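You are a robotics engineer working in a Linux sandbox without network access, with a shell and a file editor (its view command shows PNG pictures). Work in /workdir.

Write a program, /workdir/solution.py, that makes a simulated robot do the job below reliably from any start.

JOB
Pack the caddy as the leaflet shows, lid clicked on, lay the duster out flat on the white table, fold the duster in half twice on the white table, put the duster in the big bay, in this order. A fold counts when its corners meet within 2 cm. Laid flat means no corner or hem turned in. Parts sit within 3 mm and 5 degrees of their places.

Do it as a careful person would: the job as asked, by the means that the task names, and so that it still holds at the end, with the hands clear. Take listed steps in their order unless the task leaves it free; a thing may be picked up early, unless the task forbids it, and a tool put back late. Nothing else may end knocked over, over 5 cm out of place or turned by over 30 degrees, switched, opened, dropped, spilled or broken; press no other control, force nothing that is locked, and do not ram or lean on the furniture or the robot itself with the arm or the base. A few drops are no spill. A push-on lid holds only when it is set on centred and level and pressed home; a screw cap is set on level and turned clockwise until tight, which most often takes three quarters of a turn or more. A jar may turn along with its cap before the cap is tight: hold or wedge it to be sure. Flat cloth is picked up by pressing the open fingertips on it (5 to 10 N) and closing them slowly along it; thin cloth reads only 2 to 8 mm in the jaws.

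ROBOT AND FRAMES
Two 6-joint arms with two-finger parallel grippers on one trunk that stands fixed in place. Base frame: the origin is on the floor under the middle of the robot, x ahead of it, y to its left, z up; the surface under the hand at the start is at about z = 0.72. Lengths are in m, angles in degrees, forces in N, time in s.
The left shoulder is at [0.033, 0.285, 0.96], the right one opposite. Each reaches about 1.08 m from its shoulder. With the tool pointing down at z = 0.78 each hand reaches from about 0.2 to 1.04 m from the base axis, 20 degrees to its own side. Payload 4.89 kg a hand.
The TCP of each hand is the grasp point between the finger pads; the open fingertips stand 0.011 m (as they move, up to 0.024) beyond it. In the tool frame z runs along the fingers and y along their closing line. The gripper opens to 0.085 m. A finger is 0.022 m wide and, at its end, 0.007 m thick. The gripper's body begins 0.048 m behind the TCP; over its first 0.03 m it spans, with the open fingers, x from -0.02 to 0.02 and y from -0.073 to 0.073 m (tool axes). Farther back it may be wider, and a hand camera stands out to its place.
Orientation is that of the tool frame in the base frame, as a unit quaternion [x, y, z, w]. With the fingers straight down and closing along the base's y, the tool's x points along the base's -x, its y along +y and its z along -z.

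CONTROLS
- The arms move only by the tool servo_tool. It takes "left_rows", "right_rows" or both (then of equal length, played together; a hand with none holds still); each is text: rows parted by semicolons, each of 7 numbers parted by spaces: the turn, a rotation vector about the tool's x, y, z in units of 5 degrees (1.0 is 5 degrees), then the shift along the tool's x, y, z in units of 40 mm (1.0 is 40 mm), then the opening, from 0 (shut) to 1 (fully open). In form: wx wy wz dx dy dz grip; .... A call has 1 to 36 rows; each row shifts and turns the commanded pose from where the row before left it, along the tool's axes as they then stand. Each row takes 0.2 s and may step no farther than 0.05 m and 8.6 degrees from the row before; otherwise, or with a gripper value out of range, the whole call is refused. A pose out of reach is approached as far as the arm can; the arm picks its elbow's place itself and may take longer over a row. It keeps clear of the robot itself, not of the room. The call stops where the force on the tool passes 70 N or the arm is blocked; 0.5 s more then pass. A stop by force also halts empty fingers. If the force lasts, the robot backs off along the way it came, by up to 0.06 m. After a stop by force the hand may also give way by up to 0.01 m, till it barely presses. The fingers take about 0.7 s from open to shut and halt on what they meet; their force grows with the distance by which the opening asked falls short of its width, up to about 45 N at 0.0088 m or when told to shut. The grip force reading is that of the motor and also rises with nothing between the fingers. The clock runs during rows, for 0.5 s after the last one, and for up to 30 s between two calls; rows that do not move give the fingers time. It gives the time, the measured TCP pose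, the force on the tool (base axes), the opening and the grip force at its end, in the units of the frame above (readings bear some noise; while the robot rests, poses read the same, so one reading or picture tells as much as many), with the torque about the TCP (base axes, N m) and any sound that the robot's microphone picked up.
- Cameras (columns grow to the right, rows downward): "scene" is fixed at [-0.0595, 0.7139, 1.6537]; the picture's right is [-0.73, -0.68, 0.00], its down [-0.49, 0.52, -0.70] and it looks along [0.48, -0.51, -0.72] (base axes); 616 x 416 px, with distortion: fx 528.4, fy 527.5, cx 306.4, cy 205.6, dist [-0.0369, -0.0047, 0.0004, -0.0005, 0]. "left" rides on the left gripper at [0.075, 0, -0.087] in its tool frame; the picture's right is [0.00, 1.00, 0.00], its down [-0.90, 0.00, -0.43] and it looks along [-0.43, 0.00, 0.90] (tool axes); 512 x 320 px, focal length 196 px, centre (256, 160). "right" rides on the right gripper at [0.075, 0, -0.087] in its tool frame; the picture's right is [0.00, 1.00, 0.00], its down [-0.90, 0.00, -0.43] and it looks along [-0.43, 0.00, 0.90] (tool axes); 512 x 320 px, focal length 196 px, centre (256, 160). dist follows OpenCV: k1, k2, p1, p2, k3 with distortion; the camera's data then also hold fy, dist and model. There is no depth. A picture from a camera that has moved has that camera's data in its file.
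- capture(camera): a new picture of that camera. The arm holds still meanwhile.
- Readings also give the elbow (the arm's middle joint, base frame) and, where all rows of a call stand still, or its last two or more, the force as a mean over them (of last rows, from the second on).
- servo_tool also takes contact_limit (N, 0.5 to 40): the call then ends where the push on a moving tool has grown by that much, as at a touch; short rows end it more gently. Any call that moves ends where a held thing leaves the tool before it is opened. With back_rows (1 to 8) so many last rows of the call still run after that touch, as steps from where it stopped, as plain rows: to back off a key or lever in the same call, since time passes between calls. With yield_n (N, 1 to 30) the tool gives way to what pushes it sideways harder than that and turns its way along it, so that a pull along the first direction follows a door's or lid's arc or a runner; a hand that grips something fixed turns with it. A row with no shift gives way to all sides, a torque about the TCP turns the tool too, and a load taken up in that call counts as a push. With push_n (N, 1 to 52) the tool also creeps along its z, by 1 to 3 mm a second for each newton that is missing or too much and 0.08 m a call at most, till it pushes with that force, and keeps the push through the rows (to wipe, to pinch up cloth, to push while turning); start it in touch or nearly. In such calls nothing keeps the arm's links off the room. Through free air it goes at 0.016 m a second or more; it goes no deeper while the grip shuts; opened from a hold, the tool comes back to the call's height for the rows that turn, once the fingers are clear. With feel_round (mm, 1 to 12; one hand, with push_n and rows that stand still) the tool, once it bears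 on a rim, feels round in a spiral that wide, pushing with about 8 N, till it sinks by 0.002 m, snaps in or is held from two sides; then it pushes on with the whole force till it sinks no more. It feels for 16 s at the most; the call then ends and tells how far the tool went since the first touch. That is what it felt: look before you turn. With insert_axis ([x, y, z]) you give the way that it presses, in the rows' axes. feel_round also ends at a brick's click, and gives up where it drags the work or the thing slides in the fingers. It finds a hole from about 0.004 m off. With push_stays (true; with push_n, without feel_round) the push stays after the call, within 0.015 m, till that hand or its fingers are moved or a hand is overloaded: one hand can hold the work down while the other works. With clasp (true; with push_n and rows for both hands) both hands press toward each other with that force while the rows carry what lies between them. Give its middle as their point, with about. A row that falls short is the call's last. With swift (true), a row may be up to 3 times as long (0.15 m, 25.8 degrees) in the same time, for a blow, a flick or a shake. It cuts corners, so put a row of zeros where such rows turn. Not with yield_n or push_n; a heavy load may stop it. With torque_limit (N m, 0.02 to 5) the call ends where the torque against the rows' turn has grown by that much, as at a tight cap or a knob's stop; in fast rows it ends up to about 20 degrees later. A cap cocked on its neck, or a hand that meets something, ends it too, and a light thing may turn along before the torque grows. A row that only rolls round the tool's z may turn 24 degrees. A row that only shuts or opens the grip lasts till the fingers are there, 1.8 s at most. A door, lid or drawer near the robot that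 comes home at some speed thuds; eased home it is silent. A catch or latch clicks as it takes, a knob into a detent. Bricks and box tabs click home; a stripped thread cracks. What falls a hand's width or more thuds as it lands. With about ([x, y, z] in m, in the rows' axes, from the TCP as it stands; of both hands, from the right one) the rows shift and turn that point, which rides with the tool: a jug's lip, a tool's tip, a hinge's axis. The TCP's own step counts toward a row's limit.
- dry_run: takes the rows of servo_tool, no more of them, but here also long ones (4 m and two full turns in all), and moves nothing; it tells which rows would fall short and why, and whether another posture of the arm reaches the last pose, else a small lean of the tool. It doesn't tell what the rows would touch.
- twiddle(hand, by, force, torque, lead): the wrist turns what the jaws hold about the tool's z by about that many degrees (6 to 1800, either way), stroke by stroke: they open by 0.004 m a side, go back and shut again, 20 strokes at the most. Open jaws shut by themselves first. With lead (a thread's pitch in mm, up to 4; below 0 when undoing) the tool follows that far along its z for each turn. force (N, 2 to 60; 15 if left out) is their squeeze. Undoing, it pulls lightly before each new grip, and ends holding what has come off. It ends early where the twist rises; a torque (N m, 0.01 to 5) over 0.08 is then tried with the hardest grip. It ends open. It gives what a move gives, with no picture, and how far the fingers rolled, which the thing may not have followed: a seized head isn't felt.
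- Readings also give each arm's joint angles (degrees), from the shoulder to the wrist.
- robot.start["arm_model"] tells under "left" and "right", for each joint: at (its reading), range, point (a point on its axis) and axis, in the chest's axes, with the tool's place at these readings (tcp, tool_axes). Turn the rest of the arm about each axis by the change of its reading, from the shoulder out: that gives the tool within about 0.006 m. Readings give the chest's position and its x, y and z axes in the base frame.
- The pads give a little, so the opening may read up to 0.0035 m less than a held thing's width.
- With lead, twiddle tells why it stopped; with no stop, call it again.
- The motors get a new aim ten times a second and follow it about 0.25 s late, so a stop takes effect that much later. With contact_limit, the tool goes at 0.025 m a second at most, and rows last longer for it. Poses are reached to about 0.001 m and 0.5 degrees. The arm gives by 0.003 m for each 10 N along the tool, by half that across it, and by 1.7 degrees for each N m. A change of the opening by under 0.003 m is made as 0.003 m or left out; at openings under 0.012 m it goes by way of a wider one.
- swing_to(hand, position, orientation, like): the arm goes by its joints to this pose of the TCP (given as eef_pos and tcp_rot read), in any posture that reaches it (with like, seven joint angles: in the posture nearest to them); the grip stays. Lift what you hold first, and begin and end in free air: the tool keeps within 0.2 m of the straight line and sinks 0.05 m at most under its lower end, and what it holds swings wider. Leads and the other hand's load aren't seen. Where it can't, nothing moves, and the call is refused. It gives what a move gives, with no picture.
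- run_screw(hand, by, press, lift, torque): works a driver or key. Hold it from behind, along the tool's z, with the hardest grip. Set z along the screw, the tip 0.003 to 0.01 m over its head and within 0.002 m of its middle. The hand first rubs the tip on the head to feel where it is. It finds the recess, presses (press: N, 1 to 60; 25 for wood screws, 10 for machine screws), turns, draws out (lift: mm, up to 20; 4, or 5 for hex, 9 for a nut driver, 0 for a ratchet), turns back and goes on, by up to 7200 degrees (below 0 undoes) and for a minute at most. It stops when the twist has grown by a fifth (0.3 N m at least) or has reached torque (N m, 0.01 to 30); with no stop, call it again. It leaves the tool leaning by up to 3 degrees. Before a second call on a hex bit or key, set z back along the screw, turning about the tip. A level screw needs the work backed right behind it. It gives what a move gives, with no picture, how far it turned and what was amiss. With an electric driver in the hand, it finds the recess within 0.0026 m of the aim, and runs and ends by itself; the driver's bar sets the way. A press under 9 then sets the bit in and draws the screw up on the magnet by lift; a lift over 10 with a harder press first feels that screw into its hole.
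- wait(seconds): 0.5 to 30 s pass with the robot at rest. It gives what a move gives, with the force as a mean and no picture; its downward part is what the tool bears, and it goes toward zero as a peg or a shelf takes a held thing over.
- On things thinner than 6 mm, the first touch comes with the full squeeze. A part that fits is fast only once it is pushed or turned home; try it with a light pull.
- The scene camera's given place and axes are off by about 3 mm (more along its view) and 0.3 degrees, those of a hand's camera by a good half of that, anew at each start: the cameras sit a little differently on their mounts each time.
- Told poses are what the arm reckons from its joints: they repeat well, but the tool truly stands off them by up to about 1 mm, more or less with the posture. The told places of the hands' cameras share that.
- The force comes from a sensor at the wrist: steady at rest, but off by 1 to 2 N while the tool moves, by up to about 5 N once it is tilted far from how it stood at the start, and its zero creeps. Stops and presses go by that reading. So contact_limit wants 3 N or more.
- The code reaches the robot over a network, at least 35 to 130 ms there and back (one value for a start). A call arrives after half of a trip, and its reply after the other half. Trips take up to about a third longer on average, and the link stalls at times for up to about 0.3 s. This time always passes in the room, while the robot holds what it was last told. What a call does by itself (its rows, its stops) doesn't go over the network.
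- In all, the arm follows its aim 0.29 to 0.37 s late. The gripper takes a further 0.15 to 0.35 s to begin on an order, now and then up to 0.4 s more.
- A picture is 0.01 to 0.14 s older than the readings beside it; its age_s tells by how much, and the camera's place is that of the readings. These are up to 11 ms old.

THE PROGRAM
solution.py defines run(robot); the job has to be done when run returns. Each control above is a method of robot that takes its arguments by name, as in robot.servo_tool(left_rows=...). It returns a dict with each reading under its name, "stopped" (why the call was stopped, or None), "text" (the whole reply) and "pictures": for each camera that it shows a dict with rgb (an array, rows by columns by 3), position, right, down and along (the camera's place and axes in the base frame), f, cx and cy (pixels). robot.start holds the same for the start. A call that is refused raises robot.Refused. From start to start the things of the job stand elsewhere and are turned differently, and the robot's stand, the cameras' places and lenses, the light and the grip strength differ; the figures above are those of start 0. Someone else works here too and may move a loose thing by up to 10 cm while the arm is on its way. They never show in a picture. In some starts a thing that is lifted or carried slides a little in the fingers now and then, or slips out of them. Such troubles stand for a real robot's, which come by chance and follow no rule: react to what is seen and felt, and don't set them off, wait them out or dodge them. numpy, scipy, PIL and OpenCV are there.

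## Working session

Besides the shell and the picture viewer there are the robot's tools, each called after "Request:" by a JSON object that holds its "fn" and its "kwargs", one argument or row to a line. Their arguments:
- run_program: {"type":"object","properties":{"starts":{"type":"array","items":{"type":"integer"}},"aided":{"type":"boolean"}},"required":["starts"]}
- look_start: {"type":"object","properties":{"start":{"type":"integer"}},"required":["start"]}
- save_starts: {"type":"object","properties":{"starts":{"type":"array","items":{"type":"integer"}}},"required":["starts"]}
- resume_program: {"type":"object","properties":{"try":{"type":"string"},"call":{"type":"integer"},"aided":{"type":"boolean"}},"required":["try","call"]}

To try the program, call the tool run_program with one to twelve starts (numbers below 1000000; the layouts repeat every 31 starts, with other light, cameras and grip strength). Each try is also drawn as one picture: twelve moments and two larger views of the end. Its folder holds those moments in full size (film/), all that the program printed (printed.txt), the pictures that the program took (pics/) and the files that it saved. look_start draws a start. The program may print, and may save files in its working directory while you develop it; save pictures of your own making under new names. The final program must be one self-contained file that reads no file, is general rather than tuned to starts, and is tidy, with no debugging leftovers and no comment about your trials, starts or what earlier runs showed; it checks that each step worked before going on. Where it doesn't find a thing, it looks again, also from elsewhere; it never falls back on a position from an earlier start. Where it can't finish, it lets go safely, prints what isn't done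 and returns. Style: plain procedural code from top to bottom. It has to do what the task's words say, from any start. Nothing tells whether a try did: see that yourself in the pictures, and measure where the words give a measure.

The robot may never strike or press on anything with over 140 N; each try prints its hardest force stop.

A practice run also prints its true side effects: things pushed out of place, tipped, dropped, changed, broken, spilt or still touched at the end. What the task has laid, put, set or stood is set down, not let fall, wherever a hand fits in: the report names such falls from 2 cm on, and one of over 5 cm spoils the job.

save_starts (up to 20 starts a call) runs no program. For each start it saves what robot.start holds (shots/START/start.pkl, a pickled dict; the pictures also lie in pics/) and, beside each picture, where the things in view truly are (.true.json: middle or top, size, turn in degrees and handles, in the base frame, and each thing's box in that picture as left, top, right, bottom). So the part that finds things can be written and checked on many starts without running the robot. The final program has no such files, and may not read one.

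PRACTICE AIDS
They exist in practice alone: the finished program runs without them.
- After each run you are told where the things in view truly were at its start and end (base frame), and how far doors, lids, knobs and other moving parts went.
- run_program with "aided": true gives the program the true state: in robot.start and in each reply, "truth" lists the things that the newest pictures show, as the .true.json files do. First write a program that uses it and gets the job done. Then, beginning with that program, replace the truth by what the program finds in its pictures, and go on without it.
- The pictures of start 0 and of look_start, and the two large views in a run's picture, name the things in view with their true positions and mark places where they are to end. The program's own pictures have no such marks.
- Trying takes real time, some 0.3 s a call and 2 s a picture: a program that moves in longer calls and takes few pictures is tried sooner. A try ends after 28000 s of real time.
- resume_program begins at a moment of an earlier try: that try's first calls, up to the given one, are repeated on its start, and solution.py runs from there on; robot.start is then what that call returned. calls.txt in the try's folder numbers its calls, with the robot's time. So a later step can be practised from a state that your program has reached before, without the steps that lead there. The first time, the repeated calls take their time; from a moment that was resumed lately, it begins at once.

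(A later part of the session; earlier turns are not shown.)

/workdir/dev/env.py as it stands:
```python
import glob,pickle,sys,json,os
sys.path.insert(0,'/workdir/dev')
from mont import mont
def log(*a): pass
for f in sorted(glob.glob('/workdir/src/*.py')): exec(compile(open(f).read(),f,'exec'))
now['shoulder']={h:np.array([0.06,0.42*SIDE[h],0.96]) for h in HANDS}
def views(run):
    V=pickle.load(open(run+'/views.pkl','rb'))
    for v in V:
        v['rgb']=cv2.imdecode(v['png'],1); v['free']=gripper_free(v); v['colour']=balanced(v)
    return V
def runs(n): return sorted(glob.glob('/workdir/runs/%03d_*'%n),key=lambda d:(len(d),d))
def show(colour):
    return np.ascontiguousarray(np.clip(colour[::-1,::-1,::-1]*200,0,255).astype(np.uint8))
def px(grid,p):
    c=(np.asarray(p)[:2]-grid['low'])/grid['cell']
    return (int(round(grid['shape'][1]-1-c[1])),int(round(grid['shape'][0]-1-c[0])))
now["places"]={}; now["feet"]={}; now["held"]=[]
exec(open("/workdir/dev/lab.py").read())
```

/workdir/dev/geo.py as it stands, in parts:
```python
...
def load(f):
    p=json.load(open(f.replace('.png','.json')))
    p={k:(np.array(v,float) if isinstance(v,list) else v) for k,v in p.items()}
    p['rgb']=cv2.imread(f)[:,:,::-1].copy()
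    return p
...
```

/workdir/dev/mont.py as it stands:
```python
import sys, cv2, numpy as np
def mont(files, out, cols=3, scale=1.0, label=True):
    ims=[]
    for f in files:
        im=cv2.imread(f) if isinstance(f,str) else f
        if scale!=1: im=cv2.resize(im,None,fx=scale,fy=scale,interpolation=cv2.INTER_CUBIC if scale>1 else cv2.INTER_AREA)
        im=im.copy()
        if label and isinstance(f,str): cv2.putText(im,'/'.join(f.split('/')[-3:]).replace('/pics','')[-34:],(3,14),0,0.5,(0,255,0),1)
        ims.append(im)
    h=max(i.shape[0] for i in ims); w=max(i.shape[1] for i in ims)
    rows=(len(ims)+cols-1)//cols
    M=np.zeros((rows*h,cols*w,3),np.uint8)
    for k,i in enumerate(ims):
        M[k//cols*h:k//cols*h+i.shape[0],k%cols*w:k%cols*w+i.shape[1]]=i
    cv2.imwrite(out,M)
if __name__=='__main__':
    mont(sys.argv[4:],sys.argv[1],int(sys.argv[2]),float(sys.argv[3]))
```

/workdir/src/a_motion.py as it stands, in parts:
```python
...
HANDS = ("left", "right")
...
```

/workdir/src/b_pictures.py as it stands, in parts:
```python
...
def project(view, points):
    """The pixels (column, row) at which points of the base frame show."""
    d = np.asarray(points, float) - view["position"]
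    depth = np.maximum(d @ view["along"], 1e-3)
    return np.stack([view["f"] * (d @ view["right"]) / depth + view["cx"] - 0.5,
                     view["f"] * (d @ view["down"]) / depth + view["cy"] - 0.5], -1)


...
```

```bash
cd /workdir; sed -n 345,385p src/f_duster.py >/dev/null; sed -n '/^def find_work_spot/,/^def dragging_lays/p' src/e_duster_look.py src/f_duster.py | tail -n +17 | head -120; n=$(grep -n "^MEET flat" runs/075_start375/log.txt | cut -d: -f1); tail -n +$n runs/075_start375/log.txt | grep -v -E "^(SHARE|#[0-9]+ (dry|capture))" | cut -c1-230 | tail -42 | head -30
```

```text
            now["edge"] = np.median([line[np.argmax(grid_sample(grid, clear, line + [0.0, aside]) < 0.5), 0] for aside in (-0.15, 0.0, 0.15)])
            log("SPOT", now["edge"] - TRUTH.get("white table", {"top": [0, 0]})["top"][0] + 0.304, now["spot"], now["spot"] - TRUTH.get("white table", {"top": [0, 0]})["top"][:2], room)  # dev
            return
    raise Trouble("there is no room on the table for the duster")


def shows_whole(view, outline):
    rim = with_height(outline + 0.008 * np.array([unit(point) for point in outline - outline.mean(0)]), CLOTH_Z)
    return sample(view["free"], project(view, rim)).min() > 0.99


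def look_at_duster(robot, yaw=0.0, slant=0.0, nearest=0.49):
    """The duster's outline, seen whole from above if that can be had."""
    outline = None
    for height in (nearest, nearest + 0.03, 0.6):
        view = now["view"] = overhead(robot, now["duster"], height, yaw, slant)
        outline = duster_outline([view], now["duster"], 0.45)
        if outline is not None:
            now["duster"] = (outline.min(0) + outline.max(0)) / 2
            if shows_whole(view, outline):
                break
    if outline is None:
        raise Trouble("the duster is not to be seen")
    return outline


def corner_doubt(corner):
    """Near 0 for a clean corner of the duster; larger where it looks more like the end of a fold."""
    return abs(corner["angle"] - 90) / 20 + corner["blunt"] / 0.004 + corner["crooked"] / 0.002


def outline_grip(outline, near, out, top_only):
    """A grip where a line through `near` along `out` leaves the outline."""
    aside, ahead = np.abs((outline - near) @ leftward(out)), (outline - near) @ out
    edge, farthest = [ahead[(aside < half) & (np.abs(ahead) < 0.07)].max(initial=-0.02) for half in (0.0015, 0.012)]
    return edge_grip(near + out * edge, out, 1, *((-0.01, TOP_BITE) if top_only else (farthest - edge + 0.01,)))


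def hem_ends(outline, corner, way):
    """From a corner, the point of the outline that is farthest along one of its hems, and how good a line the two make."""
    walk = outline[(corner["index"] + way * np.arange(min(480, len(outline) * 2 // 3))) % len(outline)]
    along = fit_line(walk[4:max(60, int(1000 * corner["hems"][way < 0]))])[1]
    forward, inward = (walk - corner["point"]) @ along, (walk - corner["point"]) @ leftward(along) * way
    worth = np.where(np.hypot(forward, inward) < DUSTER_SIDE + 0.012, forward - np.abs(inward), -1.0)
    worth += 0.5 * np.minimum.accumulate(np.minimum(0.0, inward + 0.01 + 0.08 * forward))
    best = int(np.argmax(worth))
    return walk[best], float(worth[best])


def opening_lays(outline, top_only):
    """Two-handed lays by a corner and a point as far as can be along one of its hems."""
    lays, corners = [], outline_corners(outline)
    for corner in corners:
        for side in (1, -1):
            end, worth = hem_ends(outline, corner, side)
            along, whole = unit(end - corner["point"]), worth > 0.28
            out = -side * leftward(along)
            if not whole and any(other["angle"] < 110 and length(other["point"] - end) < 0.03 for other in corners):
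                end = end - along * 0.03
            again = sum(any(length(point - held) < 0.085 for held in now["held"]) for point in (end, corner["point"]))
            cost = corner_doubt(corner) + (DUSTER_SIDE - worth) / 0.05 + (0.0, 0.5, 2.5)[again] - 4 * out @ now["open"]
            if length(end - corner["point"]) < 0.17 or cost > 11:
                continue
            inset = CORNER_INSET if whole else INSET
            grips = [outline_grip(outline, point, out, top_only) for point in (corner["point"] + along * inset, end - along * inset)]
            for left, right in (grips, grips[::-1]):
                ahead = -leftward(unit(left["at"] - right["at"]))
                way = np.array([-math.copysign(1.0, ahead @ out), 0.0])
                goal = now["spot"] + way * (DUSTER_SIDE / 2 - BITE)
                routes = [(combing_route(0.3, goal, 0.11), -COMB_WORTH * (signed_area(outline) / DUSTER_SIDE ** 2))] if way[0] > 0 else []
                for route, dearer in routes + [(hanging_route(0.3, 0.44 - shorter), shorter / 0.1) for shorter in (0.0, 0.04, 0.08, 0.12, 0.16)]:
                    lay = plan_lay({"left": left, "right": right}, -heading(ahead), way, goal, route, whole=whole)
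                    if lay:
                        lays.append(dict(lay, cost=lay["cost"] / 3 + cost + dearer))
                        lays[-1]["note"] = (corner_doubt(corner), worth, top_only, dearer)  # dev
                        if dearer >= 0:
                            break
    return lays


def dragging_lays(outline, top_only):
   K [[544, 92, 721], [539, -245, 725], [869, -250, 729], [867, 84, 734]]
#229 429.3 press_evenly<take_hold   R5[0.7038 -0.2216 0.7489|89.5 -0.2 0.0] F[0.8, -0.2, 1.6] w0.0488 T[0.04, 0.09, 0.01]
   K [[544, 92, 721], [539, -245, 725], [869, -250, 729], [867, 84, 734]]
#230 431.4 press_evenly<take_hold<fold_in_half<stow_duster {'push_n': 12, 'push_stays': True}  R6[0.7044 -0.2225 0.7422|89.5 -0.1 -0.1] F[-0.8, 0.1, 11.7] w0.0496 T[-0.11, 0.16, 0.02]
   K [[544, 92, 721], [539, -245, 725], [869, -250, 729], [867, 84, 734]]
#231 433.1 in_turns<pinch<take_hold<fold_in_half {'push_n': 12, 'push_stays': True}  L3[0.7020 0.0629 0.7431|89.2 0.5 -0.0] F[2.3, -0.3, 9.6] w0.0396 T[0.05, -0.04, -0.02]
   K [[548, 94, 721], [539, -243, 725], [870, -248, 728], [858, 88, 733]]
#232 435.1 in_turns<pinch<take_hold<fold_in_half {'push_n': 12, 'push_stays': True}  R5[0.6977 -0.2221 0.7443|89.5 0.3 -0.3] F[3.8, -0.9, 9.7] w0.0335 T[0.08, 0.06, -0.01]
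   K [[547, 92, 721], [544, -244, 725], [858, -252, 726], [859, 85, 733]]
#233 436.6 in_turns<pinch<take_hold<fold_in_half {'push_n': 12, 'push_stays': True}  L4[0.6964 0.0627 0.7444|89.1 0.1 -0.1] F[2.7, -0.3, 10.2] w0.0264 T[0.03, -0.03, -0.04]
   K [[549, 93, 721], [543, -243, 725], [859, -248, 726], [846, 89, 733]]
#234 438.2 in_turns<pinch<take_hold<fold_in_half {'push_n': 12, 'push_stays': True}  R4[0.6925 -0.2223 0.7451|89.6 0.2 -0.1] F[3.4, 0.0, 11.6] w0.0204 T[-0.01, -0.03, 0.0]
   K [[548, 92, 721], [545, -244, 725], [846, -252, 727], [847, 86, 734]]
#235 439.7 in_turns<pinch<take_hold<fold_in_half {'push_n': 12, 'push_stays': True}  L4[0.6908 0.0628 0.7449|89.1 -0.0 -0.2] F[3.1, 0.3, 11.4] w0.0140 T[0.12, 0.0, -0.02]
   K [[549, 92, 721], [545, -244, 725], [847, -248, 726], [836, 89, 734]]
#236 441.7 in_turns<pinch<take_hold<fold_in_half {'push_n': 12, 'push_stays': True}  R4[0.6869 -0.2222 0.7453|89.6 -0.0 -0.2] F[4.9, -0.9, 13.1] w0.0064 T[-0.01, 0.18, 0.0]
   K [[548, 91, 721], [545, -244, 725], [838, -252, 724], [836, 87, 733]]
#237 443.5 in_turns<pinch<take_hold<fold_in_half {'push_n': 12, 'push_stays': True}  L2[0.6882 0.0627 0.7451|89.1 -0.2 -0.1] F[3.0, -0.3, 11.6] w0.0104 T[0.1, -0.06, -0.02]
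   K [[548, 91, 721], [545, -244, 725], [838, -251, 723], [833, 88, 734]]
#238 444.7 pinch<take_hold<fold_in_half   L2[0.6854 0.0630 0.7456|89.5 -0.5 0.0] F[0.3, 0.0, 0.8] w0.0192 T[0.01, 0.06, -0.01] R2[0.6844 -0.2228 0.7464|89.1 -0.5 0.2] F[0.9, -1.0, 0.7] w0.0104 T[0.15, 0.12, -0.01]
   K [[546, 92, 721], [540, -243, 725], [836, -250, 726], [832, 88, 732]] stopped in row 2 (left hand): the held thing left the tool; the commanded pose is now the measured one
#239 450.5 set_jaws<pinch<take_hold<fold_in_half   L1[0.6855 0.0630 0.7458|89.5 -0.5 0.0] F[0.4, 0.0, 0.9] w0.0024 T[0.01, 0.06, -0.01] R1[0.6844 -0.2228 0.7464|89.1 -0.5 0.2] F[0.9, -0.7, 0.5] w0.0020 T[0.11, 0.11, -0.02]
   K [[545, 92, 721], [539, -242, 725], [835, -251, 726], [832, 88, 733]]
PINCH left 0.049 0.0001 [0.0, 0.0] 0.0024
PINCH right 0.049 0.0001 [0.0, 0.0] 0.002
HALVES pinch (-144 -163 5) (152 -170 6) (-141 171 1) (146 169 13)
#242 454.7 carry_through<fold_in_half   L16[0.4600 0.0636 0.9176|90.0 0.0 -0.2] F[0.7, -0.5, 0.4] w0.0024 R16[0.4609 -0.2182 0.9176|90.0 -0.2 0.0] F[1.1, -0.3, 0.4] w0.0020
   K [[470, 92, 746], [437, -233, 743], [472, -248, 744], [474, 90, 748]]
HALVES hang (-23 -156 23) (12 -171 24) (10 169 26) (14 167 28)
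#243 458.9 carry_through<fold_in_half   L23[0.6348 0.0640 0.7600|90.0 0.0 0.2] F[-0.4, 0.0, 0.7] w0.0004 R23[0.6363 -0.2190 0.7604|90.0 0.2 -0.2] F[-0.7, -0.5, 0.5] w0.0020
```

```bash
cd /workdir; cat src/a_motion.py
```

```text
"""Pack the polishing caddy, then lay out the duster, fold it twice and put it in the big bay."""
import math

import cv2
import numpy as np
from scipy import ndimage
from scipy.optimize import least_squares
from scipy.spatial.transform import Rotation

HANDS = ("left", "right")
SIDE = {"left": 1.0, "right": -1.0}
TABLE_Z = 0.72
FULL_OPEN = 0.085
CAMERA_ON_TOOL = np.array([0.075, 0.0, -0.087])

# What the program knows: the newest readings, what each hand was last told, and what it has seen.
now = {}


class Trouble(Exception):
    """A step that could not be done."""


# ---------------------------------------------------------------- geometry
# A pose is [x, y, z, yaw, lean x, lean y]: the TCP, the turn about the fingers' axis (0: closing
# along the base's y), and the degrees by which the fingers point ahead and to the left of down.

def unit(v):
    v = np.asarray(v, float)
    return v / max(np.linalg.norm(v), 1e-12)


def length(v):
    return float(np.linalg.norm(v))


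def heading(v):
    return math.degrees(math.atan2(v[1], v[0]))


def toward(degrees):
    return np.array([math.cos(math.radians(degrees)), math.sin(math.radians(degrees))])


def leftward(v):
    return np.array([-v[1], v[0]])


def wrap(angle, period=360.0):
    return (angle + period / 2) % period - period / 2


def turn(vector_in_degrees):
    return Rotation.from_rotvec(vector_in_degrees, degrees=True).as_matrix()


def pose(xy, z, yaw=0.0, lean=(0.0, 0.0)):
    return np.array([xy[0], xy[1], z, yaw, lean[0], lean[1]], float)


def raised(p, by):
    return p + [0, 0, by, 0, 0, 0]


def at_height(p, z):
    return raised(p, z - p[2])


def shifted(p, by):
    return p + [by[0], by[1], 0, 0, 0, 0]


def spun(v, degrees):
    v, (c, s) = np.asarray(v, float), toward(degrees)
    return np.stack([c * v[..., 0] - s * v[..., 1], s * v[..., 0] + c * v[..., 1]], -1)


def axes(p):
    return turn([p[5], -p[4], 0]) @ turn([0, 0, p[3]]) @ np.diag([-1.0, 1.0, -1.0])


def pose_from_axes(position, frame, near_yaw):
    z = frame[:, 2]
    lean = unit(z[:2]) * math.degrees(math.atan2(length(z[:2]), -z[2]))
    upright = turn([lean[1], -lean[0], 0]).T @ frame
    return pose(position, position[2], near_yaw + wrap(heading(-upright[:, 0]) - near_yaw), lean)


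def tip_length(width):
    """How far the fingertips stand beyond the TCP at an opening; they swing on an arc."""
    return math.sqrt(0.057 ** 2 - (width / 2 - 0.006) ** 2) - 0.0327


def tips_pose(xy, z, yaw, lean, gap):
    """The pose that puts the lowest edge of the fingertips at height z over xy."""
    p = pose(xy, z, yaw, lean)
    frame = axes(p)
    p[:3] -= frame[:, 2] * tip_length(gap)
    return raised(p, 0.011 * abs(frame[2, 0]) + (gap / 2 + 0.007) * abs(frame[2, 1]))


def arm_stretch(hand, p):
    """For a pose: how far the wrist is from the shoulder, and the angle of the last joint."""
    frame = axes(p)
    wrist = p[:3] - 0.242 * frame[:, 2] - now["shoulder"][hand]
    offset = math.degrees(math.asin(min(1.0, 0.134 / length(wrist[:2]))))
    ahead = toward(heading(wrist) + SIDE[hand] * offset)
    across = np.append(leftward(ahead), 0.0)
    link = unit(np.cross(frame[:, 2], across))
    inner = wrist - 0.1 * link
    roll = math.degrees(math.atan2(-link @ frame[:, 1], -link @ frame[:, 0]))
    rough = p[3] - heading(ahead)
    return math.hypot(inner[:2] @ ahead, inner[2]), rough + wrap(roll - rough)


def reachable(hand, p):
    stretch, roll = arm_stretch(hand, p)
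    return 0.165 < stretch < 0.805 and abs(roll) < 168


def outward(hand, p):
    return unit(p[:2] - now["shoulder"][hand][:2])


def leaned_to_reach(hand, p):
    """The pose, with the fingers pointing away from the shoulder or toward it as far as is needed to reach it."""
    way = outward(hand, p) * (1 if arm_stretch(hand, p)[0] > 0.5 else -1)
    for extra in range(0, 46, 3):
        leaned = np.concatenate([p[:4], p[4:] + extra * way])
        if 0.16 < arm_stretch(hand, leaned)[0] < 0.8:
            break
    return leaned


def level_poses(hand, xy, z, yaw, gap, lean=(0.0, 0.0), stroke=(0.0, 0.0), most=35):
    """The poses that have both fingertips level over xy and stay in reach through a stroke, the most upright first."""
    for extra in sorted(range(-most, most + 1, 5), key=abs):
        p = tips_pose(xy, z, yaw, np.array(lean) + toward(yaw) * extra, gap)
        if reachable(hand, p) and reachable(hand, shifted(p, stroke)):
            yield p


def level_pose(*arguments):
    return next(level_poses(*arguments), None)


def rest_pose(hand):
    return pose([0.45, 0.45 if hand == "left" else -0.57], 1.08)


# ---------------------------------------------------------------- moving

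def note(reply):
    now.update({key: value for key, value in reply.items() if key != "pictures"})
    now["clicks"] += sum(sound in line for line in reply.get("text", "").splitlines() if line.startswith("heard")
                         for sound in ("snap", "click"))
    return reply


def where(hand):
    frame = Rotation.from_quat(now[hand + "_tcp_rot"]).as_matrix()
    return pose_from_axes(np.array(now[hand + "_eef_pos"]), frame, now["yaw"][hand])


def tips(hand):
    p = where(hand)
    return p[:3] + axes(p)[:, 2] * tip_length(width(hand))


def width(hand):
    return now[hand + "_grip_width"]


def force(hand):
    return np.array(now[hand + "_force"])


def row_text(a, b, opening):
    frame = axes(a)
    spin = Rotation.from_matrix(frame.T @ axes(b)).as_rotvec(degrees=True) / 5
    shift = frame.T @ (b[:3] - a[:3]) / 0.04
    return " ".join("%.5f" % v for v in (*spin, *shift, min(1.0, max(0.0, opening / FULL_OPEN))))


def play(robot, paths, **options):
    """Play, for each hand, a list of (pose, opening), one a row. Gives why it stopped, or None."""
    count = len(next(iter(paths.values())))
    last = {hand: where(hand) for hand in paths}
    for first in range(0, count, 36):
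        rows = {}
        for hand, path in paths.items():
            texts = []
            for p, opening in path[first:first + 36]:
                texts.append(row_text(last[hand], p, opening))
                last[hand], now["opening"][hand] = p, opening
            rows[hand + "_rows"] = ";".join(texts)
        reply = note(robot.servo_tool(**rows, **options))
        for hand in paths:
            now["yaw"][hand] = (now["yaw"][hand] + last[hand][3]) / 2
            now["yaw"][hand] = where(hand)[3]
        if reply["stopped"]:
            return reply["stopped"]
    return None


def move(robot, routes, speed=0.22, rest=0, opening=None, **options):
    """Move the hands together through their lists of poses, with a soft start and end."""
    routes = {hand: np.vstack([where(hand), route]) for hand, route in routes.items()}
    cost = np.zeros(len(next(iter(routes.values()))) - 1)
    for route in routes.values():
        legs = np.diff(route, axis=0)
        turning = np.abs(legs[:, 3]) + np.linalg.norm(legs[:, 4:], axis=1)
        cost = np.maximum(cost, np.maximum(np.linalg.norm(legs[:, :3], axis=1) / (0.2 * speed), turning / 8.3))
    marks = np.concatenate([[0.0], np.cumsum(cost + 1e-6)])
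    strides = np.ones(max(1, math.ceil(marks[-1])))
    if marks[-1] > 2:
        strides = np.concatenate([[0.5], strides[1:], [0.5]])
    times = np.cumsum(np.concatenate([strides, np.zeros(rest)])) / strides.sum() * marks[-1]
    paths = {}
    for hand, route in routes.items():
        gap = now["opening"][hand] if opening is None else opening
        paths[hand] = [(p, gap) for p in np.stack([np.interp(times, marks, c) for c in route.T], 1)]
    return play(robot, paths, **options)


def miss(hand, p):
    """How far the hand is from a pose, with 1 degree counted as 1 mm."""
    error = where(hand) - p
    return max(length(error[:3]), length(error[3:]) / 1000)


def go(robot, routes, within=0.008, **options):
    """Move through free air and make sure that the hands got there."""
    stopped = move(robot, routes, **options)
    if stopped and "left the tool" in stopped and min(now["opening"][hand] for hand in routes) > 0.004:
        stopped = move(robot, routes, **options)
    ends = {hand: np.atleast_2d(route)[-1] for hand, route in routes.items()}
    if not stopped and any(miss(hand, end) > within - 0.002 for hand, end in ends.items()):
        stopped = move(robot, ends, **{**options, "rest": 1})
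    if stopped or any(miss(hand, end) > within for hand, end in ends.items()):
        raise Trouble("the arm did not get where it was sent" + (" (%s)" % stopped if stopped else ""))


def set_jaws(robot, hands, opening, rows=1, **options):
    paths = {}
    for hand in hands:
        gaps = np.linspace(min(width(hand), FULL_OPEN), opening, rows + 1)[1:]
        paths[hand] = [(where(hand), gap) for gap in gaps]
    return play(robot, paths, **options)


def begin(robot):
    now.clear()
    now.update({"clicks": 0, "places": {}, "feet": {}, "in holder": {"brush", "stick"}, "packed": [], "jaws off": 0.0, "felt": 0.0,
                "spine": np.zeros(2), "open": np.zeros(2), "last way": np.zeros(2), "chance": np.random.default_rng(0)})
    note(robot.start)
    now["mount"] = {hand: np.zeros(6) for hand in HANDS}
    now["yaw"] = {hand: 0.0 for hand in HANDS}
    now["opening"] = {hand: FULL_OPEN for hand in HANDS}
    chest = np.array(robot.start["chest position"])
    now["shoulder"] = {hand: chest + [0.06, 0.42 * SIDE[hand], 0.0] for hand in HANDS}
```

```bash
cd /workdir; n=$(grep -n "^#243 " runs/075_start375/log.txt | cut -d: -f1); tail -n +$n runs/075_start375/log.txt | cut -c1-260 | head -30; grep -n -B3 -A8 "overhead" runs/075_start378/log.txt | tail -12 | cut -c1-200; cat dev/vr.py
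```

```text
#243 458.9 carry_through<fold_in_half   L23[0.6348 0.0640 0.7600|90.0 0.0 0.2] F[-0.4, 0.0, 0.7] w0.0004 R23[0.6363 -0.2190 0.7604|90.0 0.2 -0.2] F[-0.7, -0.5, 0.5] w0.0020
   K [[493, -20, 582], [527, -302, 725], [529, -306, 721], [494, -18, 581]] stopped in row 18 (left hand): the held thing left the tool; the commanded pose is now the measured one
TROUBLE the arm did not get where it was sent (stopped in row 18 (left hand): the held thing left the tool; the commanded pose is now the measured one)
MEET trouble [2, 6, 318, 320, 320, 322] z[-138, 5, 1, -139] 0.32 0.751
#244 461.0 set_jaws<drop_everything<stow_duster   L2[0.6347 0.0643 0.7597|90.0 0.2 0.2] F[-0.4, 0.3, 1.0] w0.0604 R2[0.6363 -0.2191 0.7602|90.0 0.2 -0.1] F[-0.4, -0.5, 0.7] w0.0600
   K [[487, -244, 1], [566, -326, 1], [604, -330, 13], [500, -239, 0]]
#245 462.6 drop_everything<stow_duster   L4[0.6345 0.0642 0.8597|90.0 0.2 0.2] F[0.4, -0.7, 0.6] w0.0604 R4[0.6361 -0.2190 0.8601|90.0 0.2 -0.1] F[0.6, -0.3, 0.6] w0.0600
   K [[487, -244, 1], [563, -329, 8], [611, -328, 9], [500, -239, 0]]
#246 466.7 overhead<look_at_duster   L17[0.4511 0.4492 1.0810|0.3 0.0 -0.1] F[0.7, 0.0, 0.6] w0.0853 R17[0.7418 -0.0937 1.1145|-0.2 -7.0 1.8] F[0.4, -0.5, 0.8] w0.0848
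#247 capture 58 right overhead<look_at_duster<draw_back [[0.487, -0.244, 0.001], [0.563, -0.329, 0.008], [0.611, -0.328, 0.009], [0.5, -0.239, 0.0]] 0.26 0.055
#248 468.4 overhead<look_at_duster   L3[0.4503 0.4506 1.0801|-0.2 0.0 0.0] F[0.2, 0.0, 0.8] w0.0853 R3[0.7414 -0.0943 1.1443|0.2 -6.9 1.1] F[1.2, 0.5, 1.2] w0.0848
#249 capture 59 right overhead<look_at_duster<draw_back [[0.487, -0.244, 0.001], [0.563, -0.329, 0.008], [0.611, -0.328, 0.009], [0.5, -0.239, 0.0]] 0.26 0.055
#250 470.5 overhead<look_at_duster   L6[0.4496 0.4500 1.0798|-0.2 0.0 0.0] F[0.7, -0.1, 0.7] w0.0853 R6[0.6965 -0.1184 1.2307|0.0 -2.8 4.1] F[0.5, 0.4, 0.5] w0.0853
#251 capture 60 right overhead<look_at_duster<draw_back [[0.487, -0.244, 0.001], [0.563, -0.329, 0.008], [0.611, -0.328, 0.009], [0.5, -0.239, 0.0]] 0.26 0.055
#252 474.3    L14[0.4495 0.4500 1.0798|0.2 -0.2 0.1] F[0.2, 0.2, 1.2] w0.0853 R14[0.4497 -0.5698 1.0785|-0.3 0.2 -0.2] F[0.4, -0.1, 0.5] w0.0848
   K [[487, -244, 1], [563, -329, 8], [611, -328, 9], [500, -239, 0]]
129-#94 capture 22 left sits_right<put_in<pack [[0.792, -0.145, 0.721], [0.767, -0.24, 0.721], [0.771, -0.121, 0.777], [0.688, -0.072, 0.721]] 0.18 0.784
130-CADDY [0.002, 0.0008, -0.1915] 1.0
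131-SITS stick [-0.0007, -0.0004, -1.5138] 0.8333
132:#95 172.9 overhead<find_work_spot   L17[0.4507 0.4506 1.0794|-0.5 0.0 0.2] F[0.2, 0.2, 0.2] w0.0853 R17[0.6907 -0.1492 1.1217|-0.2 -9.9 0.0] F[0.8, -0.2, -1.2] w0.0853
133:#96 capture 23 right overhead<find_work_spot [[0.792, -0.145, 0.721], [0.767, -0.24, 0.721], [0.771, -0.121, 0.777], [0.688, -0.072, 0.721]] 0.18 0.784
134:#97 175.1 overhead<find_work_spot   L7[0.4497 0.4502 1.0806|0.1 0.3 -0.2] F[0.3, -0.2, 0.1] w0.0853 R7[0.8370 -0.1808 1.1363|0.2 2.5 4.2] F[1.4, -0.2, -1.0] w0.0853
135:#98 capture 24 right overhead<find_work_spot [[0.792, -0.145, 0.721], [0.767, -0.24, 0.721], [0.771, -0.121, 0.777], [0.688, -0.072, 0.721]] 0.18 0.784
136-#99 178.7    L14[0.4499 0.4498 1.0805|0.1 -0.3 -0.2] F[-0.5, -0.2, 0.2] w0.0853 R14[0.4498 -0.5697 1.0787|-0.2 0.2 0.5] F[1.9, 0.4, -0.2] w0.0853
137-   K [[792, -145, 721], [767, -240, 721], [771, -121, 777], [688, -72, 721]]
from env import *
V=views(sys.argv[1] if '/' in sys.argv[1] else runs(int(sys.argv[1]))[0]); a=int(sys.argv[2]); b=int(sys.argv[3]) if len(sys.argv)>3 else len(V)
ims=[]
for i,v in list(enumerate(V))[a:b]:
    im=np.ascontiguousarray(v['rgb'][...,::-1]); cv2.putText(im,'%d %s'%(i,v['who'][0]),(3,18),0,0.6,(0,0,255),2); ims.append(im)
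mont(ims,'/workdir/view/a.png',3,1.0)
```

```bash
cd /workdir/dev; python3 vr.py ../runs/075_start378 22 25; cd ..; grep -l "left the tool" runs/0[4-7]*/log.txt | wc -l; grep -h -B1 "left the tool" runs/0[4-7]*/log.txt | grep "^#" | grep -E "carry_through|drawn_taut" | cut -c1-200 | head -40; cat src/b_pictures.py | sed -n 1,110p
```

```text
83
#175 316.5 carry_through<hang_and_lay   L19[0.4661 -0.2041 0.8556|-66.7 0.1 0.6] F[-0.2, 0.3, -0.8] w0.0022 R19[0.5594 -0.4156 0.8563|-66.7 0.4 0.0] F[0.1, -0.1, -0.9] w0.0000
#104 199.2 carry_through<hang_and_lay   L22[0.7694 -0.0218 0.9205|-100.4 5.8 -3.4] F[0.2, 0.3, -0.8] w0.0033 R22[0.7716 -0.2652 0.9183|-100.9 0.5 -0.0] F[-0.2, -0.5, 0.2] w0.0000
#243 458.9 carry_through<fold_in_half   L23[0.6348 0.0640 0.7600|90.0 0.0 0.2] F[-0.4, 0.0, 0.7] w0.0004 R23[0.6363 -0.2190 0.7604|90.0 0.2 -0.2] F[-0.7, -0.5, 0.5] w0.0020


# ---------------------------------------------------------------- pictures

def snap(robot, hand):
    """A picture from a hand's camera, with the hand's pose and a mask of what its gripper leaves free."""
    view = dict(robot.capture(camera=hand)["pictures"][hand])
    view["hand"], view["pose"], view["width"] = hand, where(hand), width(hand)
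    view = remounted(view, now["mount"][hand])
    view["free"] = gripper_free(view)
    view["colour"] = balanced(view)
    return view


def remounted(view, error):
    """The view from a camera that sits off by this shift (m) and turn (degrees) in its own axes."""
    frame = np.stack([view["right"], view["down"], view["along"]], 1).astype(float)
    right, down, along = (frame @ turn(error[3:])).T
    return dict(view, position=view["position"] + frame @ error[:3], right=right, down=down, along=along)


def gripper_free(view):
    """Where in a hand's picture the gripper itself is not."""
    rows, columns = view["rgb"].shape[:2]
    half = view["width"] / 2
    reach = tip_length(view["width"])
    hidden = np.zeros((rows, columns), np.uint8)
    frame, tcp = axes(view["pose"]), view["pose"][:3]
    pad = [(x, y, z) for x in (-0.014, 0.014) for y in (half - 0.002, half + 0.011) for z in (reach + 0.003, -0.02)]
    link = [(x, y, z) for x in (-0.016, 0.018) for y, z in ((half - 0.003, reach - 0.03), (half + 0.022, reach - 0.026),
                                                           (0.075, -0.06), (0.012, -0.055))]
    body = [(x, y, z) for x in (-0.03, 0.022) for y in (0.0, 0.045) for z in (-0.046, -0.06)]
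    for part in (pad, link, body):
        for side in (-1, 1):
            points = project(view, tcp + (np.array(part) * [1, side, 1]) @ frame.T)
            cv2.fillConvexPoly(hidden, cv2.convexHull(np.round(points).astype(np.int32)), 1)
    return hidden == 0


def balanced(view):
    """The picture's colours, scaled so that the white table reads about (1, 1, 1)."""
    rgb = view["rgb"].astype(np.float32)
    pixels = rgb[view["free"]][::7]
    red, green, blue = pixels.T
    total = red + green + blue + 1
    pale = (np.abs((red - blue) / total - 0.04) < 0.085) & (np.abs((2 * green - red - blue) / total) < 0.05) & (blue > 70)
    if pale.mean() > 0.1:
        now["white", view["hand"]] = np.median(pixels[pale], axis=0)
    return rgb / now.get(("white", view["hand"]), np.float32([195, 183, 170]))


def project(view, points):
    """The pixels (column, row) at which points of the base frame show."""
    d = np.asarray(points, float) - view["position"]
    depth = np.maximum(d @ view["along"], 1e-3)
    return np.stack([view["f"] * (d @ view["right"]) / depth + view["cx"] - 0.5,
                     view["f"] * (d @ view["down"]) / depth + view["cy"] - 0.5], -1)


def on_level(view, pixels, z):
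    """The points at height z that show at these pixels."""
    pixels = np.asarray(pixels, float)
    rays = (view["along"] + (pixels[..., :1] + 0.5 - view["cx"]) / view["f"] * view["right"]
            + (pixels[..., 1:] + 0.5 - view["cy"]) / view["f"] * view["down"])
    return view["position"] + rays * (z - view["position"][2]) / np.minimum(rays[..., 2:], -1e-3)


def make_grid(low, high, cell):
    """A map of the table: rows run along x and columns along y."""
    shape = np.ceil((np.array(high[:2]) - low[:2]) / cell).astype(int)
    return {"low": np.array(low[:2], float), "cell": cell, "shape": tuple(shape)}


def grid_places(grid, cells=None):
    cells = np.moveaxis(np.indices(grid["shape"]), 0, -1) if cells is None else np.asarray(cells, float)
    return grid["low"] + cells * grid["cell"]


def grid_sample(grid, values, places, outside=0.0):
    cells = (np.asarray(places, float)[..., :2] - grid["low"]) / grid["cell"]
    return ndimage.map_coordinates(values.astype(np.float32), np.moveaxis(np.atleast_2d(cells), -1, 0),
                                   order=1, cval=outside)


def with_height(places, z):
    places = np.asarray(places, float)[..., :2]
    return np.concatenate([places, np.full(places.shape[:-1] + (1,), z)], -1)


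def from_above(view, grid, z):
    """A picture redrawn on a map at height z, and the cells that it really shows."""
    pixels = project(view, with_height(grid_places(grid), z)).astype(np.float32)
    colour = cv2.remap(view["colour"], pixels[..., 0], pixels[..., 1], cv2.INTER_LINEAR)
    seen = cv2.remap(view["free"].astype(np.float32), pixels[..., 0], pixels[..., 1], cv2.INTER_LINEAR) > 0.999
    return colour, seen


def viewpoint(hand, target, height, yaw=0.0, slant=0.0):
    """A pose from which the camera, this high over the target, has it in the picture's clear upper part."""
    ahead = toward(yaw)
    for back in np.arange(0.0, 0.5, 0.03):
        away = unit(np.array(target[:2]) - now["shoulder"][hand][:2])
        camera = np.append(target[:2] - ahead * height * math.tan(math.radians(slant)) - away * back, TABLE_Z + height)
        sight = np.array(target[:2]) - camera[:2]
        p = pose(camera, 0.0, yaw, unit(sight) * math.degrees(math.atan2(length(sight), height)) - 10 * ahead)
        p[:3] = camera - axes(p) @ CAMERA_ON_TOOL
        if arm_stretch(hand, p)[0] < 0.8:
            break
    return p
```

View /workdir/view/a.png

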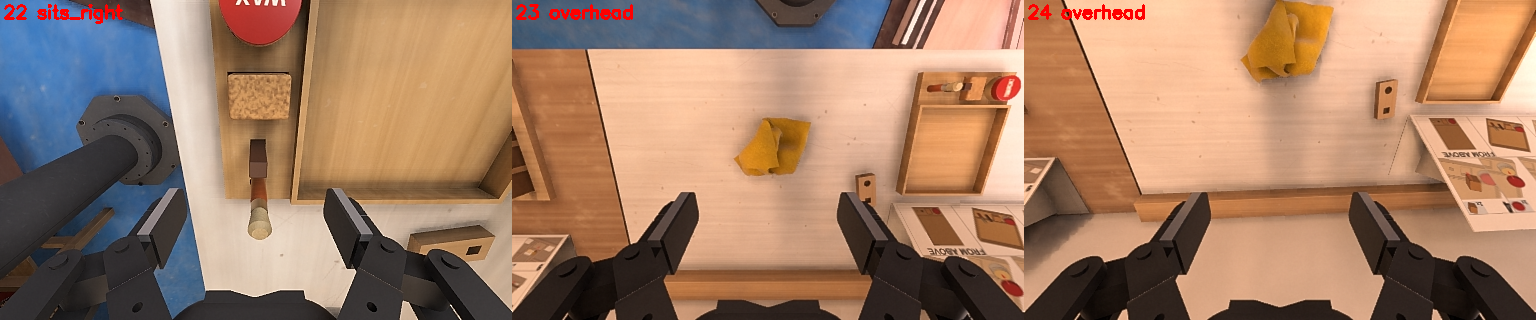

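```bash
cd /workdir/dev; cat env.py; cat > t.py <<'E'
from env import *
import glob
out=[]
for d in sorted(glob.glob('/workdir/runs/075_*')+glob.glob('/workdir/runs/057_*')):
    V=views(d)
    tab=None
    row={}
    for v in V:
        t=v['truth'].get('white table')
        if not t: continue
        c=np.array(t['top'][:2])
        P=np.array([[c[0]+a,c[1]+b,0.72] for a in np.arange(-0.28,0.2,0.01) for b in np.arange(-0.55,0.1,0.01)])
        px=S.project(v,P); ok=(px[:,0]>0)&(px[:,0]<511)&(px[:,1]>0)&(px[:,1]<170)&(((P-v['position'])@v['along'])>0.05)
        if ok.sum()<600: continue
        col=v['rgb'][px[ok,1].astype(int),px[ok,0].astype(int)].astype(float)
        col=col[(col[:,2]/(col[:,1]+1))>0.7]
        if len(col)<300: continue
        m=np.median(col,0); row.setdefault(v['hand'],[]).append([(m[0]-m[2])/m.sum(),(2*m[1]-m[0]-m[2])/m.sum(),m.sum()/3])
    print(d[-8:],*['%s n%d %s..%s'%(h[0],len(r),np.round(np.percentile(r,5,axis=0),3).tolist(),np.round(np.percentile(r,95,axis=0),3).tolist()) for h,r in sorted(row.items())])
E
python3 t.py
```

```text
import glob,pickle,sys,json,os
sys.path.insert(0,'/workdir/dev')
from mont import mont
def log(*a): pass
for f in sorted(glob.glob('/workdir/src/*.py')): exec(compile(open(f).read(),f,'exec'))
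now['shoulder']={h:np.array([0.06,0.42*SIDE[h],0.96]) for h in HANDS}
def views(run):
    V=pickle.load(open(run+'/views.pkl','rb'))
    for v in V:
        v['rgb']=cv2.imdecode(v['png'],1); v['free']=gripper_free(v); v['colour']=balanced(v)
    return V
def runs(n): return sorted(glob.glob('/workdir/runs/%03d_*'%n),key=lambda d:(len(d),d))
def show(colour):
    return np.ascontiguousarray(np.clip(colour[::-1,::-1,::-1]*200,0,255).astype(np.uint8))
def px(grid,p):
    c=(np.asarray(p)[:2]-grid['low'])/grid['cell']
    return (int(round(grid['shape'][1]-1-c[1])),int(round(grid['shape'][0]-1-c[0])))
now["places"]={}; now["feet"]={}; now["held"]=[]
exec(open("/workdir/dev/lab.py").read())Traceback (most recent call last):
  File "/workdir/dev/t.py", line 13, in <module>
    px=S.project(v,P); ok=(px[:,0]>0)&(px[:,0]<511)&(px[:,1]>0)&(px[:,1]<170)&(((P-v['position'])@v['along'])>0.05)
       ^
NameError: name 'S' is not defined
```

```bash
cd /workdir/dev; sed -i 's/S\.project/project/; s/    px=project/    pxl=project/; s/px\[/pxl[/g' t.py; python3 t.py
```

```text
start310 l n3 [0.101, -0.014, 145.767]..[0.118, -0.011, 160.467] r n27 [0.097, -0.004, 168.967]..[0.112, 0.002, 197.9]
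start311 l n3 [0.096, -0.006, 158.067]..[0.107, -0.002, 182.667] r n18 [0.089, -0.006, 151.567]..[0.097, -0.002, 181.767]
start312 l n3 [0.04, 0.005, 129.7]..[0.055, 0.015, 135.7] r n11 [0.047, 0.011, 152.833]..[0.056, 0.016, 188.333]
start313 l n2 [0.091, 0.01, 158.683]..[0.098, 0.011, 164.983] r n16 [0.071, 0.008, 150.833]..[0.088, 0.013, 178.0]
start314 l n2 [0.091, 0.002, 198.45]..[0.098, 0.003, 200.55] r n10 [0.069, 0.007, 184.35]..[0.073, 0.011, 211.633]
start315 l n3 [0.073, -0.002, 167.733]..[0.079, -0.0, 209.733] r n10 [0.101, -0.016, 169.4]..[0.108, -0.012, 196.5]
start316 l n2 [0.068, -0.008, 169.05]..[0.073, -0.004, 181.95] r n19 [0.097, -0.021, 152.867]..[0.108, -0.016, 176.733]
start317 l n2 [0.074, 0.0, 162.183]..[0.08, 0.002, 171.483] r n10 [0.083, 0.001, 182.083]..[0.092, 0.004, 206.217]
start318 l n3 [0.073, -0.002, 164.733]..[0.083, 0.003, 181.533] r n15 [0.09, -0.009, 142.583]..[0.098, -0.006, 173.6]
start319 l n3 [0.068, -0.016, 158.5]..[0.079, -0.012, 167.2] r n14 [0.149, -0.051, 157.283]..[0.169, -0.04, 184.55]
start320 l n3 [0.065, 0.003, 138.567]..[0.072, 0.009, 155.067] r n19 [0.089, 0.002, 159.867]..[0.098, 0.009, 189.367]
start321 l n2 [0.081, -0.002, 173.033]..[0.09, -0.002, 185.633] r n23 [0.084, 0.0, 148.767]..[0.095, 0.004, 188.733]
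start372 l n2 [0.057, -0.009, 146.633]..[0.063, -0.009, 152.033] r n24 [0.065, -0.012, 138.767]..[0.074, -0.008, 165.183]
start373 l n7 [0.084, -0.013, 130.967]..[0.091, -0.006, 167.233] r n42 [0.076, -0.002, 151.517]..[0.083, 0.002, 178.65]
start374 l n2 [0.114, -0.013, 148.55]..[0.125, -0.013, 158.45] r n33 [0.078, 0.0, 144.533]..[0.087, 0.007, 177.2]
start375 l n4 [0.095, -0.012, 167.333]..[0.114, -0.008, 174.375] r n12 [0.072, -0.005, 163.067]..[0.086, 0.002, 189.817]
start376 l n4 [0.06, -0.01, 167.583]..[0.068, -0.002, 194.35] r n34 [0.061, 0.003, 180.433]..[0.068, 0.007, 208.783]
start377 l n4 [0.08, -0.013, 140.283]..[0.099, -0.007, 175.983] r n14 [0.087, -0.015, 163.733]..[0.098, -0.011, 186.683]
start378 l n3 [0.088, -0.005, 179.9]..[0.097, -0.002, 190.1] r n2 [0.152, -0.031, 194.1]..[0.159, -0.031, 195.9]
start379 l n5 [0.054, 0.003, 186.033]..[0.06, 0.006, 215.2] r n32 [0.057, -0.001, 172.85]..[0.065, 0.005, 213.267]
start380 l n8 [0.079, -0.001, 178.8]..[0.092, 0.004, 198.017] r n30 [0.086, -0.004, 160.233]..[0.1, 0.003, 188.8]
start385 l n3 [0.082, -0.004, 139.4]..[0.088, 0.002, 146.6] r n33 [0.064, -0.009, 154.533]..[0.074, -0.004, 182.333]
start388 l n8 [0.084, 0.007, 153.417]..[0.098, 0.011, 187.517] r n41 [0.072, 0.004, 171.333]..[0.089, 0.01, 204.0]
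start396 l n5 [0.075, -0.011, 170.067]..[0.086, -0.009, 193.133] r n18 [0.082, -0.006, 186.367]..[0.089, -0.002, 214.35]
```

```bash
cd /workdir/dev; cat > t.py <<'E'
from env import *
def chroma(p):
    p=np.asarray(p,float); t=p.sum(-1)+1
    return np.stack([(p[...,0]-p[...,2])/t,(2*p[...,1]-p[...,0]-p[...,2])/t],-1)
worst=[]
for s in range(34):
    st=pickle.load(open('/workdir/shots/%d/start.pkl'%s,'rb'))
    tr=json.load(open(glob.glob('/workdir/shots/%d/pics/*scene*.true.json'%s)[0]))
    tr=tr if isinstance(tr,list) else tr.get('things',tr)
    c=np.array([t for t in tr if t['name']=='white table'][0]['top'][:2])
    row=[]
    for h in HANDS:
        v=st['pictures'][h]
        P=np.array([[c[0]+a,c[1]+b,0.72] for a in np.arange(-0.28,0.28,0.01) for b in np.arange(-0.55,0.55,0.01)])
        q=project(v,P); ok=(q[:,0]>0)&(q[:,0]<511)&(q[:,1]>0)&(q[:,1]<170)
        col=v['rgb'][q[ok,1].astype(int),q[ok,0].astype(int)].astype(float); col=col[(col[:,2]/(col[:,1]+1))>0.75]
        m=np.median(col,0)
        px_=v['rgb'].reshape(-1,3)[::7].astype(float); lo=px_.min(1); w=np.median(px_[lo>np.percentile(lo,80)],axis=0)
        row+=[*np.round((chroma(w)-chroma(m))*1000).astype(int), round(100*w.sum()/m.sum()), ok.sum()]
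    worst.append(row)
W=np.array(worst); print(W.min(0),W.max(0)); print(W[np.abs(W[:,[0,1,4,5]]).max(1)>12])
E
python3 t.py; grep -n "white\b\|\"white\"" ../src/*.py | cut -c1-170
```

```text
[ -58  -43  113  754  -16   -8  104 1044] [  27   14  149 3017   21   22  114 3011]
[[ -23   -5  124 2416   13    2  110 2734]
 [ -32   -4  129 1879   19    2  114 2674]
 [ -42    5  136 1821    3   -7  105 2450]
 [  -2  -25  124 1425   12   -4  108 1227]
 [ -19   -2  131 1939   13   -8  106 2068]
 [ -51    1  125 2777   15    3  109 1497]
 [ -28    7  134 1307    4    1  104 1125]
 [   2  -19  113  754   12   -3  106 1261]
 [ -26    5  140 2101    1   -2  106 2026]
 [ -37   -4  149 2048   -9    0  106 2595]
 [ -18  -15  124 2792   -1   -3  106 2896]
 [ -35    5  127 2919   -3   -2  106 1948]
 [ -19   -4  114 1928    4    1  108 2283]
 [ -35    0  128 3017   -2    0  106 2140]
 [ -36    5  133 2601   -1    1  106 1612]
 [ -36    7  126 2143    1   -2  107 2637]
 [ -36   -2  139 2292    6    7  105 1044]
 [ -49   -6  126 2231   21   -3  114 1749]
 [ -41    3  127 2482    9   -3  109 1641]
 [   3  -32  113 1538    8    1  107 1639]
 [  11  -33  113  853   -1   -2  107 2219]
 [   6  -39  130 1942    4   -5  105 1201]
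 [ -58   14  126 2892    4   -2  108 1822]
 [  27  -43  124 1409    1    0  104 1124]
 [   5  -37  114  864   -5    0  105 2037]
 [ -43   -3  131 2599   -6   -6  105 2578]
 [ -25    5  131 2103  -16   22  108 2621]
 [ -49    2  130 2241    3   -1  108 1871]
 [ -31    7  123 1488   -3   -2  110 2301]
 [ -39    2  127 2590    0   -2  107 2577]
 [  22  -34  119 1278   -2    4  107 1722]
 [ -38    0  134 2473   -2    0  107 1827]
 [ -18  -20  131 2537   -2   -4  107 2490]
 [ -36    3  129 2021   -2   -8  106 3011]]
../src/b_pictures.py:41:    """The picture's colours, scaled so that the white table reads about (1, 1, 1)."""
../src/b_pictures.py:48:        now["white", view["hand"]] = np.median(pixels[pale], axis=0)
../src/b_pictures.py:49:    return rgb / now.get(("white", view["hand"]), np.float32([195, 183, 170]))
../src/f_duster.py:328:    """Note where the white table is clear, and the middle of a clear stretch that is as near to both arms as can be."""
../src/f_duster.py:334:        white = (np.abs(depth_and_hue(colour)[0]) < 0.13) & (colour.mean(-1) > 0.45)
../src/f_duster.py:335:        clear |= seen & (white | ndimage.binary_dilation(yellowness(colour) > 0.5, iterations=3))
../src/f_duster.py:344:            log("SPOT", now["edge"] - TRUTH.get("white table", {"top": [0, 0]})["top"][0] + 0.304, now["spot"], now["spot"] - TRUTH.get("white tabl
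../src/g_folds.py:81:    log("EDGE", now["edge"] - TRUTH.get("white table", {"top": [0, 0]})["top"][0] + 0.304)  # dev
```

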